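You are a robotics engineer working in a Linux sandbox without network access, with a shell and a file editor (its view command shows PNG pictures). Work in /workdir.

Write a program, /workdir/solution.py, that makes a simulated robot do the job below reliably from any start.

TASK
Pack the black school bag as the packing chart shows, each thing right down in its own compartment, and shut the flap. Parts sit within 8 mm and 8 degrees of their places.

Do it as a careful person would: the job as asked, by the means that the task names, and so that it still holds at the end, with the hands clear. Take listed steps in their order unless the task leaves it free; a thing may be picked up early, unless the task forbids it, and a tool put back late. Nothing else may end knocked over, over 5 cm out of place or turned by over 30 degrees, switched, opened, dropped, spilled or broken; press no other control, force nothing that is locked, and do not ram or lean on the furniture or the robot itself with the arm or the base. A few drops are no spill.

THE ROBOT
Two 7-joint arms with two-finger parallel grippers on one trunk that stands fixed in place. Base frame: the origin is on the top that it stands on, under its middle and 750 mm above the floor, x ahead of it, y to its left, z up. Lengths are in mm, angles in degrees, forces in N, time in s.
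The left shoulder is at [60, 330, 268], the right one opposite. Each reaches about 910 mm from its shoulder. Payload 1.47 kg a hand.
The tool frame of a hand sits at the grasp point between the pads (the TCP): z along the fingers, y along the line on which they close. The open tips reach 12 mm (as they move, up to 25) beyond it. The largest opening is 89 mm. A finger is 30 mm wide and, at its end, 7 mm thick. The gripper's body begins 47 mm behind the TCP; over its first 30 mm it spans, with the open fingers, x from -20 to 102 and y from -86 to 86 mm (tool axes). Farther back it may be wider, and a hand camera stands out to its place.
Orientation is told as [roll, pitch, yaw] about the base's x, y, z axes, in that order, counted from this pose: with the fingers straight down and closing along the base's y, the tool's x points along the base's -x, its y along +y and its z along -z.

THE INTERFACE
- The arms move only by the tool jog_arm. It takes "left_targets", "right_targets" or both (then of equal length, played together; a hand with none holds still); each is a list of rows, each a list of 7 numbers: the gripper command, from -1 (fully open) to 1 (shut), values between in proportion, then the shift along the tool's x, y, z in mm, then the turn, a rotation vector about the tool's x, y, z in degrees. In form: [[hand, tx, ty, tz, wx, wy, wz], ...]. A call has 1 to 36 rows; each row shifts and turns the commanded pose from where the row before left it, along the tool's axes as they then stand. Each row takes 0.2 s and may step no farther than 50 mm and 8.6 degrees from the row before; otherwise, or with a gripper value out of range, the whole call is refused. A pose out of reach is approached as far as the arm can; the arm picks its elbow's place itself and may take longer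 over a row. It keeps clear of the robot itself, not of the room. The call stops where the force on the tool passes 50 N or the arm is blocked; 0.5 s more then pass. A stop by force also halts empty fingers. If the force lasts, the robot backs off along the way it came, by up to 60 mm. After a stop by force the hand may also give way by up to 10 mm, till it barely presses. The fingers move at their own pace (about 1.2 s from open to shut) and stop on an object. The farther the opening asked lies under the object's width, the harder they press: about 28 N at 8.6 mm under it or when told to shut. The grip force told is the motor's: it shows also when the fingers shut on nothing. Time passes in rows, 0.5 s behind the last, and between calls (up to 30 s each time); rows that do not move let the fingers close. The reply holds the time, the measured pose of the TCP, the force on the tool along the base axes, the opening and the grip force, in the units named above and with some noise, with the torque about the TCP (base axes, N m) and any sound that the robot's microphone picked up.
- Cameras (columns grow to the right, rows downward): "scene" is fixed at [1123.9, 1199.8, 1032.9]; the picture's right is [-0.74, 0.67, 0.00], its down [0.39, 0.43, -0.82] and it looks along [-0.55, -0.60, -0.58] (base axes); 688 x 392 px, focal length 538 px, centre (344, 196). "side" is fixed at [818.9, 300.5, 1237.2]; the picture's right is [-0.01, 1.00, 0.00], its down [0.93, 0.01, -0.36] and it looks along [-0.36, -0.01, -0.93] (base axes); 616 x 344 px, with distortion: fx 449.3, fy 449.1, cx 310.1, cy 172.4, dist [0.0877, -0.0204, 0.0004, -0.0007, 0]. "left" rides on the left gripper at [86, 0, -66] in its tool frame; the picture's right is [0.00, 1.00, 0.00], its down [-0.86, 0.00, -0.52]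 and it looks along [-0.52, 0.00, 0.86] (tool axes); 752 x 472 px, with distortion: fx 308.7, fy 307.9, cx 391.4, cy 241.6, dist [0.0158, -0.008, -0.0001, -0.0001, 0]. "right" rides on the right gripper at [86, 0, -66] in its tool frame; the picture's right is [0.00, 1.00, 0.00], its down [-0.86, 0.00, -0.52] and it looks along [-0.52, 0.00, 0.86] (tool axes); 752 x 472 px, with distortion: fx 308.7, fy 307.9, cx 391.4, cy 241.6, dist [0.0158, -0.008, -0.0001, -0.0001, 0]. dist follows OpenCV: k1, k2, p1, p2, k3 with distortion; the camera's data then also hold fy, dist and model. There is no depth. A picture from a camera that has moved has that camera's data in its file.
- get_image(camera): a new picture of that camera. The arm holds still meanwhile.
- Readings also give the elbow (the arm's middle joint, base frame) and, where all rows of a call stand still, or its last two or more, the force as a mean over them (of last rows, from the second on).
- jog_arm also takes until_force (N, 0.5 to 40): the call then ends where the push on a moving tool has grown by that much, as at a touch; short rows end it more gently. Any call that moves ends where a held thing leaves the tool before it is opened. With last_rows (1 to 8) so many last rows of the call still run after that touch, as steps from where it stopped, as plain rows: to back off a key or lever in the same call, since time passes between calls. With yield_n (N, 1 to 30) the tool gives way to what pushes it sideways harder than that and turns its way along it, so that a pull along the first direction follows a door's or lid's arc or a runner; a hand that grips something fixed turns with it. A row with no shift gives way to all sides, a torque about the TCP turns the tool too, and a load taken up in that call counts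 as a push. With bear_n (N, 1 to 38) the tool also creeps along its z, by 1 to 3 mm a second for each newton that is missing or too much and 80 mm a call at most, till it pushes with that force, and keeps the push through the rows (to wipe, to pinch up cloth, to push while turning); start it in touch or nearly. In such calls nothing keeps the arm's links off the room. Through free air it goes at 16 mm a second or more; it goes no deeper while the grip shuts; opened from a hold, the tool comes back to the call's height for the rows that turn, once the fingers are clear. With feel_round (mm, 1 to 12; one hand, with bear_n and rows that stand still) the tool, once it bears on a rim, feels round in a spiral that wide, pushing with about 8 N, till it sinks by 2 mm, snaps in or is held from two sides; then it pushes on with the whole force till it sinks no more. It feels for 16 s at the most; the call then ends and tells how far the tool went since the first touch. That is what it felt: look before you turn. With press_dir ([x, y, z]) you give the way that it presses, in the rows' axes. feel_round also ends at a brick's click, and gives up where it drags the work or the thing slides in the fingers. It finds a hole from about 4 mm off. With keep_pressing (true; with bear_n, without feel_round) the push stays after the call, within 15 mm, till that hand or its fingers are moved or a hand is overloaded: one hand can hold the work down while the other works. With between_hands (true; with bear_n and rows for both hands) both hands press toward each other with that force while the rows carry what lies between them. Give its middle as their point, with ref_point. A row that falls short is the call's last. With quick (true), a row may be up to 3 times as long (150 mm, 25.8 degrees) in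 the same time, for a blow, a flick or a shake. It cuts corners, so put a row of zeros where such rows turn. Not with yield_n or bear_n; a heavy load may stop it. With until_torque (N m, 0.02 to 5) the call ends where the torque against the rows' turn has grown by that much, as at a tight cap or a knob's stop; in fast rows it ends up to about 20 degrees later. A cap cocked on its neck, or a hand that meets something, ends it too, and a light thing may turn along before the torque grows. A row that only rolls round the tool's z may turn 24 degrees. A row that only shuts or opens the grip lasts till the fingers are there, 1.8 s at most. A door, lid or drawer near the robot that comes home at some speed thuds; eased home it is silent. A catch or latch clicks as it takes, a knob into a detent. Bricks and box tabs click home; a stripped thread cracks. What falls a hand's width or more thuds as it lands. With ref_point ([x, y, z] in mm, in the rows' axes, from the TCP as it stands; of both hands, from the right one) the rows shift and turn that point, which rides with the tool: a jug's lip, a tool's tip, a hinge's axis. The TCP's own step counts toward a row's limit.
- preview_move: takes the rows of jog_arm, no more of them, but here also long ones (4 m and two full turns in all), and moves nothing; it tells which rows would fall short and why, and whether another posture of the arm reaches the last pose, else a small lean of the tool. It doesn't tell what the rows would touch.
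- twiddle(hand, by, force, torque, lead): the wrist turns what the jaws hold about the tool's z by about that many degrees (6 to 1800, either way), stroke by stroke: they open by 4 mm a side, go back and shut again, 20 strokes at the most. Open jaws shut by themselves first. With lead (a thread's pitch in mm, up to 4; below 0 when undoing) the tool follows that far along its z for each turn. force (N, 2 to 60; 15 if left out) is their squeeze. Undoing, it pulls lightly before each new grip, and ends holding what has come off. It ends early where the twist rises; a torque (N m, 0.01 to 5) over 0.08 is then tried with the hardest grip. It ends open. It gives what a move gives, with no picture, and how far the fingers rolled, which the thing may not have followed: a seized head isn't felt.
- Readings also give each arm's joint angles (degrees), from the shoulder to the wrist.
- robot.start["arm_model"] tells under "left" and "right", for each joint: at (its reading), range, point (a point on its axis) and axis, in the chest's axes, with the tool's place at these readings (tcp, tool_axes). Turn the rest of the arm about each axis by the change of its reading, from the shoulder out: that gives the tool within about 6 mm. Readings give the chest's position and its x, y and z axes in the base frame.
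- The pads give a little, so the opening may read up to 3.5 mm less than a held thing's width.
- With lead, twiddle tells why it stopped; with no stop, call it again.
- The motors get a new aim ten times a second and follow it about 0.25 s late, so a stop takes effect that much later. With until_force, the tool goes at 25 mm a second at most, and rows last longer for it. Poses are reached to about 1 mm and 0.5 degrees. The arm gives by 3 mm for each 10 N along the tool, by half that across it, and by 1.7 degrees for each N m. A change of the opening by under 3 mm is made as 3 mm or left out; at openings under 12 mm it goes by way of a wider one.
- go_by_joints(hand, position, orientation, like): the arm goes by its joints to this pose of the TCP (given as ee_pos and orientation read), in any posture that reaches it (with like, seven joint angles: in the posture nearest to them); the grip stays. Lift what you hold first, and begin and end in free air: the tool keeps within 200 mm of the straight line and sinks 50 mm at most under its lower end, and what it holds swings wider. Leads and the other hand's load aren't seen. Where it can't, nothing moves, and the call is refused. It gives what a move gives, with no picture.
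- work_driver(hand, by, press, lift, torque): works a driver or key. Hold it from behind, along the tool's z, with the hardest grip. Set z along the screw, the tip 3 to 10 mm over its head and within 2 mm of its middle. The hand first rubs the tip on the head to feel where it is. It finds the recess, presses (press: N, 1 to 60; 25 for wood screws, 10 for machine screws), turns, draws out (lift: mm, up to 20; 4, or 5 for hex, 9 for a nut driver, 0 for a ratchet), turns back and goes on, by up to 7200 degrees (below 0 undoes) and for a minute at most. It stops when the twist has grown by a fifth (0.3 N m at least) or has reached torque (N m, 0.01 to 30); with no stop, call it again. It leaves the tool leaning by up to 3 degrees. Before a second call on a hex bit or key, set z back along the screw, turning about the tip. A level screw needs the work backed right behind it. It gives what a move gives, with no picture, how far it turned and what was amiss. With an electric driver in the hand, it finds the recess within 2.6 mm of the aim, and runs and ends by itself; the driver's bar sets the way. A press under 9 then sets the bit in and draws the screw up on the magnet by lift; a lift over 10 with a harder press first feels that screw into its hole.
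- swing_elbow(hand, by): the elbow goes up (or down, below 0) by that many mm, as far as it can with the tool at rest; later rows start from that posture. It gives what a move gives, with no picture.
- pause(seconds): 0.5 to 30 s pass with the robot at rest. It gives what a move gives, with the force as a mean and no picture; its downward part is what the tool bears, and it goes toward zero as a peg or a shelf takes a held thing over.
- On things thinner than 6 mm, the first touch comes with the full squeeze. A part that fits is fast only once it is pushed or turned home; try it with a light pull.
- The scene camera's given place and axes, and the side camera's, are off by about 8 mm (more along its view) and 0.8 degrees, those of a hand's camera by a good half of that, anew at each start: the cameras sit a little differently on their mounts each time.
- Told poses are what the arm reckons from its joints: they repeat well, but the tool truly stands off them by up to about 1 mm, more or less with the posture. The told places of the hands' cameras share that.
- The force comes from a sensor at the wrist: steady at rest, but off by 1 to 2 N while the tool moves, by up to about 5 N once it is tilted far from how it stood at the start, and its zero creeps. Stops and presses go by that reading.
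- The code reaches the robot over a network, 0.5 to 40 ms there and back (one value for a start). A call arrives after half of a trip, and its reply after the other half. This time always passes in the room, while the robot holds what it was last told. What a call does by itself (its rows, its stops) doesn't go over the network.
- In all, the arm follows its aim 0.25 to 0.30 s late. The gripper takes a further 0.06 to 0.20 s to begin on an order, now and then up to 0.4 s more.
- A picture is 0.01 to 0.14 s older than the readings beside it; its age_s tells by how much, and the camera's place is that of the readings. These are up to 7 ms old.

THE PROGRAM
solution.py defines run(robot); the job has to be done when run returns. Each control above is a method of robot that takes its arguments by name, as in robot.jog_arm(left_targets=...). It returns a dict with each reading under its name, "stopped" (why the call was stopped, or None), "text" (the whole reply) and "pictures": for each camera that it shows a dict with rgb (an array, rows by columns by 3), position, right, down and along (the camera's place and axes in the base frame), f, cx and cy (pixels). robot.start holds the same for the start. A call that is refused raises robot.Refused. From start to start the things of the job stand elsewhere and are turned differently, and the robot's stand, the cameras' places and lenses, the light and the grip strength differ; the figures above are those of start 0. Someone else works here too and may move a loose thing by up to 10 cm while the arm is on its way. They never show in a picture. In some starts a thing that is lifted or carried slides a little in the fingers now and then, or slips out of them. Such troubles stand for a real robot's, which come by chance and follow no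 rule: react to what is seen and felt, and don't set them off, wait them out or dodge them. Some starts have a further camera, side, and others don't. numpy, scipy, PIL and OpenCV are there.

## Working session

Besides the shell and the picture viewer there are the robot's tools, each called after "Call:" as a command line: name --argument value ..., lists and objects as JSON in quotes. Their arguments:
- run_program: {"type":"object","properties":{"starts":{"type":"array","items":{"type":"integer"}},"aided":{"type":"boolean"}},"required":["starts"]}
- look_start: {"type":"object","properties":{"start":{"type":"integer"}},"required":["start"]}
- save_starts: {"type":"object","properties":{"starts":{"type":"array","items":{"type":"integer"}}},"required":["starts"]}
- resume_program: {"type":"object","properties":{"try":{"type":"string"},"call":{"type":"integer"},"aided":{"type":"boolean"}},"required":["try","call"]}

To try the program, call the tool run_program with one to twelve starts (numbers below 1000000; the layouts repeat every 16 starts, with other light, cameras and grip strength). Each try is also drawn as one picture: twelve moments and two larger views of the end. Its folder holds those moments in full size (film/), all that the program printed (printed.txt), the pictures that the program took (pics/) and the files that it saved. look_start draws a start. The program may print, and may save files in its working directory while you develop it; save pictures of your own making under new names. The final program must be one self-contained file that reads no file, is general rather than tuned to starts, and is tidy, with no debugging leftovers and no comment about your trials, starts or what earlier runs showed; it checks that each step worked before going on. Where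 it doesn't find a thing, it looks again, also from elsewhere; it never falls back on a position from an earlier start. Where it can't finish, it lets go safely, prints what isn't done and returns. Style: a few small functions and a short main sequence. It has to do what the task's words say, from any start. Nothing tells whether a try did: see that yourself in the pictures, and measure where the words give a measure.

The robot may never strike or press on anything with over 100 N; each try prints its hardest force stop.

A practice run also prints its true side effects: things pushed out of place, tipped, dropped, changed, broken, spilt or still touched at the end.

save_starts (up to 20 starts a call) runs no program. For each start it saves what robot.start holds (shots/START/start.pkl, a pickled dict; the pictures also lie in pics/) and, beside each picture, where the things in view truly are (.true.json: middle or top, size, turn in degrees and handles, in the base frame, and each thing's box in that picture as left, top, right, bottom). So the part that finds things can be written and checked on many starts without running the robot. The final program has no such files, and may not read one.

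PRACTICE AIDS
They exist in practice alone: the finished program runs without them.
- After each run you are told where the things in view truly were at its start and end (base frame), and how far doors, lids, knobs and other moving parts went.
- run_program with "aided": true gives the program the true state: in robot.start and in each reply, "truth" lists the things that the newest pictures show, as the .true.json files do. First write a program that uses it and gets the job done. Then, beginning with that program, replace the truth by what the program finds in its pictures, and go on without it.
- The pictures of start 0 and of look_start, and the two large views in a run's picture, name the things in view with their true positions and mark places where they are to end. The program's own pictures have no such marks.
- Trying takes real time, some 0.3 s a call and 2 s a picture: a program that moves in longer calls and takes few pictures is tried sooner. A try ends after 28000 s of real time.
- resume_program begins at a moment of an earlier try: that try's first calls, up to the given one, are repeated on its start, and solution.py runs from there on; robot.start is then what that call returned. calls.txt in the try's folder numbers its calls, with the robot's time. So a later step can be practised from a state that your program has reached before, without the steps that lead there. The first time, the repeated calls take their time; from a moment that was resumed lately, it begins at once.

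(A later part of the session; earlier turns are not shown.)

Call:
run_program --starts '[129,131,132,137,145,147,148,153,156,158]' --aided false

```text
start 129: the program ran to its end; ended at 502 s after 297 calls; force stops 0; side effects: none; picture: runs/028_start129/film.png
truly, at the start (base frame, mm): school bag middle [329.0, 214.0, 87.0], turned 88.0 degrees; frosted document case middle [276.0, -94.0, 89.0], turned 78.0 degrees; white magazine middle [323.0, -104.0, 86.0], turned 78.0 degrees; beige reading book middle [369.0, -114.0, 83.0], turned 78.0 degrees; green exercise book middle [416.0, -124.0, 80.0], turned 78.0 degrees; red dictionary middle [361.0, 490.0, 54.0], turned 93.0 degrees; small pencil tin middle [463.0, -134.0, 88.0], turned 78.0 degrees; small teal flask middle [292.0, 559.0, 82.0], turned 93.0 degrees; flowered pencil case middle [441.0, 503.0, 20.0], turned -177.0 degrees; school bag flap middle [191.0, 219.0, 240.0], turned to 150.0 degrees (shut 0.0, open 150.0); school things tray middle [375.0, 506.0, 6.0], turned 93.0 degrees; book rack middle [369.0, -114.0, 28.0], turned 78.0 degrees
truly, at the end (base frame, mm): school bag middle [329.0, 214.0, 87.0], turned 88.0 degrees; frosted document case middle [282.0, 184.0, 87.0], turned 88.0 degrees; white magazine middle [305.0, 182.0, 84.0], turned 88.0 degrees; beige reading book middle [328.0, 180.0, 81.0], turned 88.0 degrees; green exercise book middle [352.0, 181.0, 78.0], turned 88.0 degrees; red dictionary middle [383.0, 133.0, 90.0], turned 88.0 degrees; small pencil tin middle [387.0, 253.0, 86.0], turned 88.0 degrees; small teal flask middle [308.0, 335.0, 84.0], turned 175.0 degrees; flowered pencil case middle [364.0, 333.0, 85.0], turned 87.0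 degrees; school bag flap middle [370.0, 213.0, 162.0], turned to -0.0 degrees (shut 0.0, open 150.0); book rack middle [369.0, -114.0, 28.0], turned 78.0 degrees; school things tray middle [375.0, 506.0, 6.0], turned 93.0 degrees
truly, parts that move: school bag flap turns from 0 (shut) to 150 (open) degrees: 150 at the start, -0 to 150 on the way, -0 at the end
Done.

start 131: the program ran to its end; ended at 554 s after 321 calls; force stops 0; side effects: none; picture: runs/028_start131/film.png
truly, at the start (base frame, mm): school bag middle [349.0, 210.0, 87.0], turned 85.0 degrees; frosted document case middle [284.0, -143.0, 89.0], turned 99.0 degrees; white magazine middle [331.0, -136.0, 86.0], turned 99.0 degrees; beige reading book middle [379.0, -128.0, 83.0], turned 99.0 degrees; green exercise book middle [426.0, -121.0, 80.0], turned 99.0 degrees; red dictionary middle [338.0, 507.0, 54.0], turned 97.0 degrees; small pencil tin middle [473.0, -113.0, 88.0], turned 99.0 degrees; small teal flask middle [265.0, 572.0, 82.0], turned 97.0 degrees; flowered pencil case middle [417.0, 525.0, 20.0], turned -173.0 degrees; school bag flap middle [211.0, 222.0, 240.0], turned to 150.0 degrees (shut 0.0, open 150.0); book rack middle [379.0, -128.0, 28.0], turned 99.0 degrees
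truly, at the end (base frame, mm): school bag middle [349.0, 210.0, 87.0], turned 85.0 degrees; frosted document case middle [302.0, 181.0, 87.0], turned 85.0 degrees; white magazine middle [324.0, 179.0, 84.0], turned 85.0 degrees; beige reading book middle [345.0, 177.0, 81.0], turned 85.0 degrees; green exercise book middle [369.0, 176.0, 78.0], turned 85.0 degrees; red dictionary middle [397.0, 128.0, 90.0], turned 85.0 degrees; small pencil tin middle [408.0, 248.0, 86.0], turned 85.0 degrees; small teal flask middle [334.0, 331.0, 84.0], turned 160.0 degrees; flowered pencil case middle [392.0, 325.0, 85.0], turned 85.0 degrees; school bag flap middle [389.0, 206.0, 162.0], turned to -0.0 degrees (shut 0.0, open 150.0); book rack middle [379.0, -128.0, 28.0], turned 99.0 degrees; school things tray middle [351.0, 524.0, 6.0], turned 97.0 degrees
truly, parts that move: school bag flap turns from 0 (shut) to 150 (open) degrees: 150 at the start, -0 to 150 on the way, -0 at the end
pack: the teal flask is not in the fingers
Done.

start 132: the program ran to its end; ended at 636 s after 350 calls; force stops 0; side effects: none; picture: runs/028_start132/film.png
truly, at the start (base frame, mm): school bag middle [306.0, 202.0, 87.0], turned 78.0 degrees; frosted document case middle [274.0, -124.0, 89.0], turned 85.0 degrees; white magazine middle [322.0, -128.0, 86.0], turned 85.0 degrees; beige reading book middle [370.0, -132.0, 83.0], turned 85.0 degrees; green exercise book middle [418.0, -136.0, 80.0], turned 85.0 degrees; red dictionary middle [360.0, 500.0, 54.0], turned 90.0 degrees; small pencil tin middle [465.0, -139.0, 88.0], turned 85.0 degrees; small teal flask middle [295.0, 573.0, 82.0], turned 90.0 degrees; flowered pencil case middle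 [440.0, 509.0, 20.0], turned 180.0 degrees; school bag flap middle [171.0, 231.0, 240.0], turned to 150.0 degrees (shut 0.0, open 150.0); book rack middle [370.0, -132.0, 28.0], turned 85.0 degrees
truly, at the end (base frame, mm): school bag middle [306.0, 202.0, 87.0], turned 78.0 degrees; frosted document case middle [256.0, 179.0, 87.0], turned 78.0 degrees; white magazine middle [277.0, 175.0, 84.0], turned 78.0 degrees; beige reading book middle [300.0, 169.0, 81.0], turned 78.0 degrees; green exercise book middle [322.0, 167.0, 78.0], turned 78.0 degrees; red dictionary middle [344.0, 115.0, 90.0], turned 78.0 degrees; small pencil tin middle [370.0, 231.0, 86.0], turned 78.0 degrees; small teal flask middle [305.0, 325.0, 84.0], turned 158.0 degrees; flowered pencil case middle [360.0, 312.0, 85.0], turned 78.0 degrees; school bag flap middle [346.0, 193.0, 162.0], turned to -0.0 degrees (shut 0.0, open 150.0); book rack middle [370.0, -132.0, 28.0], turned 85.0 degrees; school things tray middle [375.0, 515.0, 6.0], turned 90.0 degrees
truly, parts that move: school bag flap turns from 0 (shut) to 150 (open) degrees: 150 at the start, -0 to 150 on the way, -0 at the end
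pack: the beige reading book is not in the fingers
pack: the document case is not in the fingers
Done.

start 137: the program ran to its end; ended at 509 s after 295 calls; force stops 0; side effects: none; picture: runs/028_start137/film.png
truly, at the start (base frame, mm): school bag middle [332.0, 223.0, 87.0], turned 84.0 degrees; frosted document case middle [284.0, -132.0, 89.0], turned 99.0 degrees; white magazine middle [332.0, -125.0, 86.0], turned 99.0 degrees; beige reading book middle [379.0, -118.0, 83.0], turned 99.0 degrees; green exercise book middle [427.0, -111.0, 80.0], turned 99.0 degrees; red dictionary middle [350.0, 507.0, 54.0], turned 88.0 degrees; small pencil tin middle [474.0, -103.0, 88.0], turned 99.0 degrees; small teal flask middle [287.0, 582.0, 82.0], turned 88.0 degrees; flowered pencil case middle [430.0, 513.0, 20.0], turned 178.0 degrees; school bag flap middle [194.0, 237.0, 240.0], turned to 150.0 degrees (shut 0.0, open 150.0); book rack middle [379.0, -118.0, 28.0], turned 99.0 degrees; school things tray middle [365.0, 521.0, 6.0], turned 88.0 degrees
truly, at the end (base frame, mm): school bag middle [332.0, 223.0, 87.0], turned 84.0 degrees; frosted document case middle [285.0, 195.0, 87.0], turned 85.0 degrees; white magazine middle [307.0, 193.0, 84.0], turned 85.0 degrees; beige reading book middle [329.0, 191.0, 81.0], turned 85.0 degrees; green exercise book middle [351.0, 188.0, 78.0], turned 84.0 degrees; red dictionary middle [380.0, 140.0, 90.0], turned 85.0 degrees; small pencil tin middle [392.0, 260.0, 86.0], turned 85.0 degrees; small teal flask middle [318.0, 345.0, 84.0], turned 164.0 degrees; flowered pencil case middle [375.0, 340.0, 85.0], turned 85.0 degrees; school bag flap middle [372.0, 219.0,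 162.0], turned to -0.0 degrees (shut 0.0, open 150.0); book rack middle [379.0, -118.0, 28.0], turned 99.0 degrees; school things tray middle [365.0, 521.0, 6.0], turned 88.0 degrees
truly, parts that move: school bag flap turns from 0 (shut) to 150 (open) degrees: 150 at the start, -0 to 150 on the way, -0 at the end
Done.

start 145: the program ran to its end; ended at 526 s after 327 calls; force stops 0; side effects: none; picture: runs/028_start145/film.png
truly, at the start (base frame, mm): school bag middle [329.0, 214.0, 87.0], turned 88.0 degrees; frosted document case middle [276.0, -94.0, 89.0], turned 78.0 degrees; white magazine middle [323.0, -104.0, 86.0], turned 78.0 degrees; beige reading book middle [369.0, -114.0, 83.0], turned 78.0 degrees; green exercise book middle [416.0, -124.0, 80.0], turned 78.0 degrees; red dictionary middle [361.0, 490.0, 54.0], turned 93.0 degrees; small pencil tin middle [463.0, -134.0, 88.0], turned 78.0 degrees; small teal flask middle [292.0, 559.0, 82.0], turned 93.0 degrees; flowered pencil case middle [441.0, 503.0, 20.0], turned -177.0 degrees; school bag flap middle [191.0, 219.0, 240.0], turned to 150.0 degrees (shut 0.0, open 150.0); book rack middle [369.0, -114.0, 28.0], turned 78.0 degrees; school things tray middle [375.0, 506.0, 6.0], turned 93.0 degrees
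truly, at the end (base frame, mm): school bag middle [329.0, 214.0, 87.0], turned 88.0 degrees; frosted document case middle [282.0, 180.0, 87.0], turned 88.0 degrees; white magazine middle [306.0, 183.0, 84.0], turned 88.0 degrees; beige reading book middle [328.0, 181.0, 81.0], turned 88.0 degrees; green exercise book middle [351.0, 182.0, 78.0], turned 88.0 degrees; red dictionary middle [382.0, 134.0, 90.0], turned 88.0 degrees; small pencil tin middle [387.0, 253.0, 86.0], turned 87.0 degrees; small teal flask middle [309.0, 336.0, 84.0], turned 177.0 degrees; flowered pencil case middle [364.0, 334.0, 85.0], turned 87.0 degrees; school bag flap middle [370.0, 213.0, 162.0], turned to -0.0 degrees (shut 0.0, open 150.0); book rack middle [369.0, -114.0, 28.0], turned 78.0 degrees; school things tray middle [375.0, 506.0, 6.0], turned 93.0 degrees
truly, parts that move: school bag flap turns from 0 (shut) to 150 (open) degrees: 150 at the start, -0 to 150 on the way, -0 at the end
Done.

start 147: the program ran to its end; ended at 558 s after 317 calls; force stops 0; side effects: none; picture: runs/028_start147/film.png
truly, at the start (base frame, mm): school bag middle [349.0, 210.0, 87.0], turned 85.0 degrees; frosted document case middle [284.0, -143.0, 89.0], turned 99.0 degrees; white magazine middle [331.0, -136.0, 86.0], turned 99.0 degrees; beige reading book middle [379.0, -128.0, 83.0], turned 99.0 degrees; green exercise book middle [426.0, -121.0, 80.0], turned 99.0 degrees; red dictionary middle [338.0, 507.0, 54.0], turned 97.0 degrees; small pencil tin middle [473.0, -113.0, 88.0], turned 99.0 degrees; small teal flask middle [265.0, 572.0, 82.0], turned 97.0 degrees; flowered pencil case middle [417.0, 525.0, 20.0], turned -173.0 degrees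; school bag flap middle [211.0, 222.0, 240.0], turned to 150.0 degrees (shut 0.0, open 150.0); book rack middle [379.0, -128.0, 28.0], turned 99.0 degrees
truly, at the end (base frame, mm): school bag middle [349.0, 210.0, 87.0], turned 85.0 degrees; frosted document case middle [303.0, 180.0, 87.0], turned 85.0 degrees; white magazine middle [324.0, 178.0, 84.0], turned 85.0 degrees; beige reading book middle [346.0, 176.0, 81.0], turned 84.0 degrees; green exercise book middle [368.0, 175.0, 78.0], turned 85.0 degrees; red dictionary middle [398.0, 126.0, 90.0], turned 85.0 degrees; small pencil tin middle [409.0, 248.0, 86.0], turned 85.0 degrees; small teal flask middle [334.0, 332.0, 84.0], turned 175.0 degrees; flowered pencil case middle [389.0, 325.0, 85.0], turned 83.0 degrees; school bag flap middle [389.0, 206.0, 162.0], turned to -0.0 degrees (shut 0.0, open 150.0); book rack middle [379.0, -128.0, 28.0], turned 99.0 degrees; school things tray middle [351.0, 523.0, 6.0], turned 97.0 degrees
truly, parts that move: school bag flap turns from 0 (shut) to 150 (open) degrees: 150 at the start, -0 to 150 on the way, -0 at the end
pack: the flowered pencil case is not where it was seen
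Done.

start 148: the program ran to its end; ended at 569 s after 310 calls; force stops 0; side effects: sb pouch on the floor; picture: runs/028_start148/film.png
truly, at the start (base frame, mm): school bag middle [306.0, 202.0, 87.0], turned 78.0 degrees; frosted document case middle [274.0, -124.0, 89.0], turned 85.0 degrees; white magazine middle [322.0, -128.0, 86.0], turned 85.0 degrees; beige reading book middle [370.0, -132.0, 83.0], turned 85.0 degrees; green exercise book middle [418.0, -136.0, 80.0], turned 85.0 degrees; red dictionary middle [360.0, 500.0, 54.0], turned 90.0 degrees; small pencil tin middle [465.0, -139.0, 88.0], turned 85.0 degrees; small teal flask middle [295.0, 573.0, 82.0], turned 90.0 degrees; flowered pencil case middle [440.0, 509.0, 20.0], turned 180.0 degrees; school bag flap middle [171.0, 231.0, 240.0], turned to 150.0 degrees (shut 0.0, open 150.0); book rack middle [370.0, -132.0, 28.0], turned 85.0 degrees; school things tray middle [375.0, 515.0, 6.0], turned 90.0 degrees
truly, at the end (base frame, mm): school bag middle [306.0, 200.0, 87.0], turned 79.0 degrees; frosted document case middle [256.0, 179.0, 87.0], turned 78.0 degrees; white magazine middle [277.0, 172.0, 84.0], turned 79.0 degrees; beige reading book middle [299.0, 168.0, 81.0], turned 78.0 degrees; green exercise book middle [321.0, 165.0, 78.0], turned 78.0 degrees; red dictionary middle [344.0, 112.0, 90.0], turned 78.0 degrees; small pencil tin middle [369.0, 229.0, 86.0], turned 78.0 degrees; small teal flask middle [305.0, 323.0, 84.0], turned 123.0 degrees; flowered pencil case middle [1645.0, 613.0, -734.0], turned 45.0 degrees; school bag flap middle [170.0, 227.0, 240.0], turned to 150.0 degrees (shut 0.0, open 150.0); book rack middle [370.0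, -132.0, 28.0], turned 85.0 degrees; school things tray middle [375.0, 515.0, 6.0], turned 90.0 degrees
truly, parts that move: school bag flap turns from 0 (shut) to 150 (open) degrees: 150 at the start, 146.6 to 150 on the way, 150 at the end
pack: the left camera cannot be brought round
pack: the left camera cannot be brought round
pack: the left camera cannot be brought round
pack: the left camera cannot be brought round
pack: the left camera cannot be brought round
pack: the left camera cannot be brought round
Not done: the flap is open, and not packed are: flowered pencil case

start 153: the program ran to its end; ended at 496 s after 295 calls; force stops 0; side effects: none; picture: runs/028_start153/film.png
truly, at the start (base frame, mm): school bag middle [332.0, 223.0, 87.0], turned 84.0 degrees; frosted document case middle [284.0, -132.0, 89.0], turned 99.0 degrees; white magazine middle [332.0, -125.0, 86.0], turned 99.0 degrees; beige reading book middle [379.0, -118.0, 83.0], turned 99.0 degrees; green exercise book middle [427.0, -111.0, 80.0], turned 99.0 degrees; red dictionary middle [350.0, 507.0, 54.0], turned 88.0 degrees; small pencil tin middle [474.0, -103.0, 88.0], turned 99.0 degrees; small teal flask middle [287.0, 582.0, 82.0], turned 88.0 degrees; flowered pencil case middle [430.0, 513.0, 20.0], turned 178.0 degrees; school things tray middle [365.0, 521.0, 6.0], turned 88.0 degrees; book rack middle [379.0, -118.0, 28.0], turned 99.0 degrees; school bag flap middle [194.0, 237.0, 240.0], turned to 150.0 degrees (shut 0.0, open 150.0)
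truly, at the end (base frame, mm): school bag middle [332.0, 223.0, 87.0], turned 84.0 degrees; frosted document case middle [285.0, 194.0, 87.0], turned 85.0 degrees; white magazine middle [307.0, 193.0, 84.0], turned 84.0 degrees; beige reading book middle [330.0, 190.0, 81.0], turned 84.0 degrees; green exercise book middle [351.0, 188.0, 78.0], turned 85.0 degrees; red dictionary middle [380.0, 140.0, 90.0], turned 85.0 degrees; small pencil tin middle [392.0, 259.0, 86.0], turned 85.0 degrees; small teal flask middle [318.0, 345.0, 84.0], turned 131.0 degrees; flowered pencil case middle [374.0, 341.0, 85.0], turned 84.0 degrees; school bag flap middle [372.0, 220.0, 162.0], turned to -0.0 degrees (shut 0.0, open 150.0); book rack middle [379.0, -118.0, 28.0], turned 99.0 degrees; school things tray middle [365.0, 521.0, 6.0], turned 88.0 degrees
truly, parts that move: school bag flap turns from 0 (shut) to 150 (open) degrees: 150 at the start, -0 to 150 on the way, -0 at the end
Done.

start 156: the program ran to its end; ended at 741 s after 429 calls; force stops 0; side effects: none; picture: runs/028_start156/film.png
truly, at the start (base frame, mm): school bag middle [351.0, 198.0, 87.0], turned 103.0 degrees; frosted document case middle [278.0, -123.0, 89.0], turned 80.0 degrees; white magazine middle [325.0, -131.0, 86.0], turned 80.0 degrees; beige reading book middle [372.0, -139.0, 83.0], turned 80.0 degrees; green exercise book middle [419.0, -148.0, 80.0], turned 80.0 degrees; red dictionary middle [360.0, 506.0, 54.0], turned 94.0 degrees; small pencil tin middle [467.0, -156.0, 88.0], turned 80.0 degrees; small teal flask middle [290.0, 574.0, 82.0], turned 94.0 degrees; flowered pencil case middle [439.0, 520.0, 20.0], turned -176.0 degrees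; school bag flap middle [217.0, 165.0, 240.0], turned to 150.0 degrees (shut 0.0, open 150.0); book rack middle [372.0, -139.0, 28.0], turned 80.0 degrees
truly, at the end (base frame, mm): school bag middle [382.0, 198.0, 87.0], turned 103.0 degrees; frosted document case middle [346.0, 157.0, 87.0], turned 104.0 degrees; white magazine middle [368.0, 163.0, 84.0], turned 103.0 degrees; beige reading book middle [390.0, 167.0, 81.0], turned 104.0 degrees; green exercise book middle [410.0, 170.0, 78.0], turned 103.0 degrees; red dictionary middle [455.0, 134.0, 90.0], turned 103.0 degrees; small pencil tin middle [427.0, 253.0, 86.0], turned 104.0 degrees; small teal flask middle [329.0, 308.0, 84.0], turned 114.0 degrees; flowered pencil case middle [383.0, 323.0, 85.0], turned 103.0 degrees; school bag flap middle [421.0, 207.0, 162.0], turned to -0.0 degrees (shut 0.0, open 150.0); book rack middle [372.0, -139.0, 28.0], turned 80.0 degrees; school things tray middle [374.0, 522.0, 6.0], turned 94.0 degrees
truly, parts that move: school bag flap turns from 0 (shut) to 150 (open) degrees: 150 at the start, -0 to 150 on the way, -0 at the end
pack: the document case does not go into its compartment
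Done.

start 158: the program ran to its end; ended at 556 s after 321 calls; force stops 0; side effects: none; picture: runs/028_start158/film.png
truly, at the start (base frame, mm): school bag middle [359.0, 199.0, 87.0], turned 103.0 degrees; frosted document case middle [278.0, -139.0, 89.0], turned 90.0 degrees; white magazine middle [326.0, -139.0, 86.0], turned 90.0 degrees; beige reading book middle [374.0, -139.0, 83.0], turned 90.0 degrees; green exercise book middle [422.0, -140.0, 80.0], turned 90.0 degrees; red dictionary middle [347.0, 509.0, 54.0], turned 86.0 degrees; small pencil tin middle [470.0, -140.0, 88.0], turned 90.0 degrees; small teal flask middle [287.0, 586.0, 82.0], turned 86.0 degrees; flowered pencil case middle [427.0, 512.0, 20.0], turned 176.0 degrees; school bag flap middle [225.0, 167.0, 240.0], turned to 150.0 degrees (shut 0.0, open 150.0); book rack middle [374.0, -139.0, 28.0], turned 90.0 degrees; school things tray middle [363.0, 523.0, 6.0], turned 86.0 degrees
truly, at the end (base frame, mm): school bag middle [359.0, 200.0, 87.0], turned 103.0 degrees; frosted document case middle [324.0, 158.0, 87.0], turned 103.0 degrees; white magazine middle [348.0, 161.0, 84.0], turned 104.0 degrees; beige reading book middle [367.0, 167.0, 81.0], turned 104.0 degrees; green exercise book middle [390.0, 174.0, 78.0], turned 103.0 degrees; red dictionary middle [432.0, 137.0, 90.0], turned 103.0 degrees; small pencil tin middle [404.0, 255.0, 86.0], turned 104.0 degrees; small teal flask middle [306.0, 311.0, 84.0], turned 166.0 degrees; flowered pencil case middle [361.0, 322.0, 85.0], turned 104.0 degrees; school bag flap middle [399.0, 209.0, 162.0], turned to -0.0 degrees (shut 0.0, open 150.0); book rack middle [374.0, -139.0,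 28.0], turned 90.0 degrees; school things tray middle [363.0, 523.0, 6.0], turned 86.0 degrees
truly, parts that move: school bag flap turns from 0 (shut) to 150 (open) degrees: 150 at the start, -0 to 150 on the way, -0 at the end
pack: the red dictionary is not in the fingers
Done.
```

View /workdir/runs/028_start148/film.png

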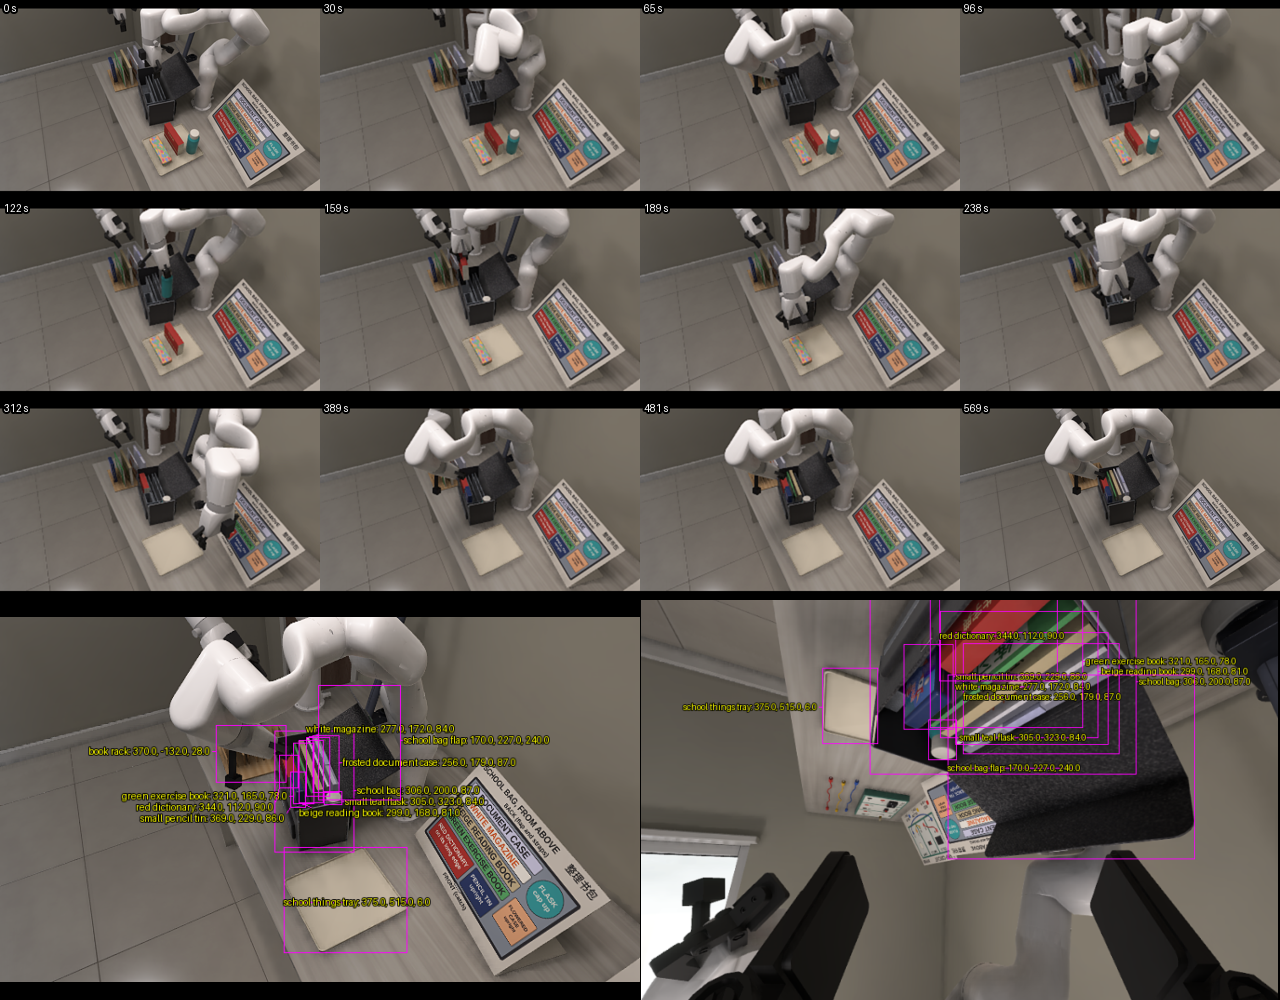

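```bash
cd /workdir && sed -n 60,200p runs/028_start148/calls.txt | cut -c1-160 | paste -sd'|' | fold -w 4000; ls runs/028_start148/pics | grep png | paste -sd' '
```

```text
60 127.7 s jog_arm|61 131.1 s jog_arm|62 133.8 s jog_arm|63 135.1 s jog_arm|64 136.7 s jog_arm|65 137.8 s jog_arm|66 139.1 s jog_arm|67 139.1 s get_image|68 139.2 s get_image|69 141.2 s jog_arm|70 142.5 s go_by_joints|71 142.5 s get_image|72 145.3 s go_by_joints|73 145.3 s get_image|74 147.9 s go_by_joints|75 149.2 s jog_arm|76 149.2 s get_image|77 150.3 s jog_arm|78 150.3 s get_image|79 152.9 s jog_arm|80 154.0 s jog_arm|81 155.3 s jog_arm|82 159.3 s jog_arm|83 159.3 s get_image|84 159.3 s get_image|85 160.8 s jog_arm|86 163.5 s jog_arm|87 163.5 s get_image|88 163.6 s get_image|89 165.5 s jog_arm|90 168.9 s jog_arm|91 172.1 s jog_arm|92 173.2 s jog_arm|93 174.7 s jog_arm|94 176.3 s jog_arm|95 177.8 s jog_arm|96 177.8 s get_image|97 177.9 s get_image|98 179.6 s jog_arm|99 181.1 s go_by_joints|100 184.5 s go_by_joints|101 186.2 s go_by_joints|102 186.2 s get_image|103 189.2 s go_by_joints|104 189.2 s get_image|105 197.4 s go_by_joints|106 198.3 s jog_arm|107 198.3 s get_image|108 199.8 s jog_arm|109 199.8 s get_image|110 202.5 s jog_arm|111 204.4 s jog_arm|112 207.5 s jog_arm|113 209.9 s go_by_joints|114 212.8 s go_by_joints|115 215.3 s go_by_joints|116 216.4 s go_by_joints|117 218.1 s jog_arm|118 218.1 s get_image|119 218.2 s get_image|120 219.7 s jog_arm|121 221.3 s jog_arm|122 222.5 s jog_arm|123 223.8 s jog_arm|124 224.9 s jog_arm|125 226.2 s jog_arm|126 228.4 s go_by_joints|127 228.4 s get_image|128 231.3 s go_by_joints|129 231.3 s get_image|130 232.5 s jog_arm|131 235.3 s go_by_joints|132 235.3 s get_image|133 238.2 s go_by_joints|134 238.2 s get_image|135 241.7 s go_by_joints|136 241.8 s get_image|137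 243.3 s go_by_joints|138 243.3 s get_image|139 255.3 s jog_arm|140 257.6 s go_by_joints|141 257.6 s get_image|142 260.3 s go_by_joints|143 260.3 s get_image|144 263.7 s go_by_joints|145 263.7 s get_image|146 265.4 s go_by_joints|147 265.4 s get_image|148 274.6 s jog_arm|149 276.5 s go_by_joints|150 276.5 s get_image|151 279.2 s go_by_joints|152 279.2 s get_image|153 282.6 s go_by_joints|154 282.6 s get_image|155 284.2 s go_by_joints|156 284.2 s get_image|157 295.3 s jog_arm|158 303.8 s jog_arm|159 312.4 s jog_arm|160 325.3 s go_by_joints|161 326.0 s jog_arm|162 327.9 s go_by_joints|163 327.9 s get_image|164 330.7 s go_by_joints|165 330.7 s get_image|166 337.0 s go_by_joints|167 338.6 s jog_arm|168 338.6 s get_image|169 339.6 s jog_arm|170 339.6 s get_image|171 342.4 s jog_arm|172 343.7 s jog_arm|173 345.0 s jog_arm|174 349.2 s jog_arm|175 349.2 s get_image|176 349.2 s get_image|177 351.0 s jog_arm|178 353.8 s jog_arm|179 353.8 s get_image|180 353.8 s get_image|181 355.9 s jog_arm|182 359.2 s jog_arm|183 363.8 s jog_arm|184 364.9 s jog_arm|185 366.5 s jog_arm|186 367.8 s jog_arm|187 369.3 s jog_arm|188 369.3 s get_image|189 369.4 s get_image|190 371.2 s jog_arm|191 373.5 s go_by_joints|192 373.5 s get_image|193 377.1 s go_by_joints|194 377.1 s get_image|195 383.6 s go_by_joints|196 385.3 s jog_arm|197 385.3 s get_image|198 386.4 s jog_arm|199 386.4 s get_image|200 389.0 s jog_arm
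000_left.png 000_right.png 000_scene.png 000_side.png 005_left.png 008_left.png 011_left.png 013_left.png 018_right.png 020_right.png 023_right.png 028_left.png 030_left.png 035_right.png 038_right.png 043_left.png 046_left.png 048_left.png 051_left.png 054_left.png 057_left.png 061_left.png 063_left.png 069_right.png 070_left.png 074_right.png 075_left.png 085_right.png 086_left.png 089_left.png 091_left.png 095_left.png 097_left.png 103_right.png 104_left.png 107_right.png 108_left.png 118_right.png 119_left.png 124_left.png 127_left.png 130_left.png 133_left.png 144_right.png 145_left.png 154_left.png 156_left.png 159_left.png 162_left.png 164_left.png 166_left.png 170_left.png 172_left.png 174_left.png 176_left.png 180_left.png 182_left.png 184_left.png 186_left.png 195_right.png 198_right.png 201_right.png 203_right.png 209_left.png 210_right.png 213_left.png 214_right.png 223_left.png 224_right.png 227_right.png 229_right.png 232_right.png 234_right.png 240_left.png 241_right.png 244_left.png 245_right.png 254_left.png 255_right.png 258_right.png 260_right.png 264_right.png 266_right.png 271_left.png 272_right.png 275_left.png 276_right.png 285_left.png 286_right.png 289_right.png 291_right.png 294_right.png 296_right.png 302_left.png 303_right.png 306_left.png 307_right.png 315_left.png 316_right.png 320_right.png 322_right.png 325_right.png 327_right.png 332_left.png 333_right.png 336_left.png 337_right.png 346_left.png 347_right.png
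```

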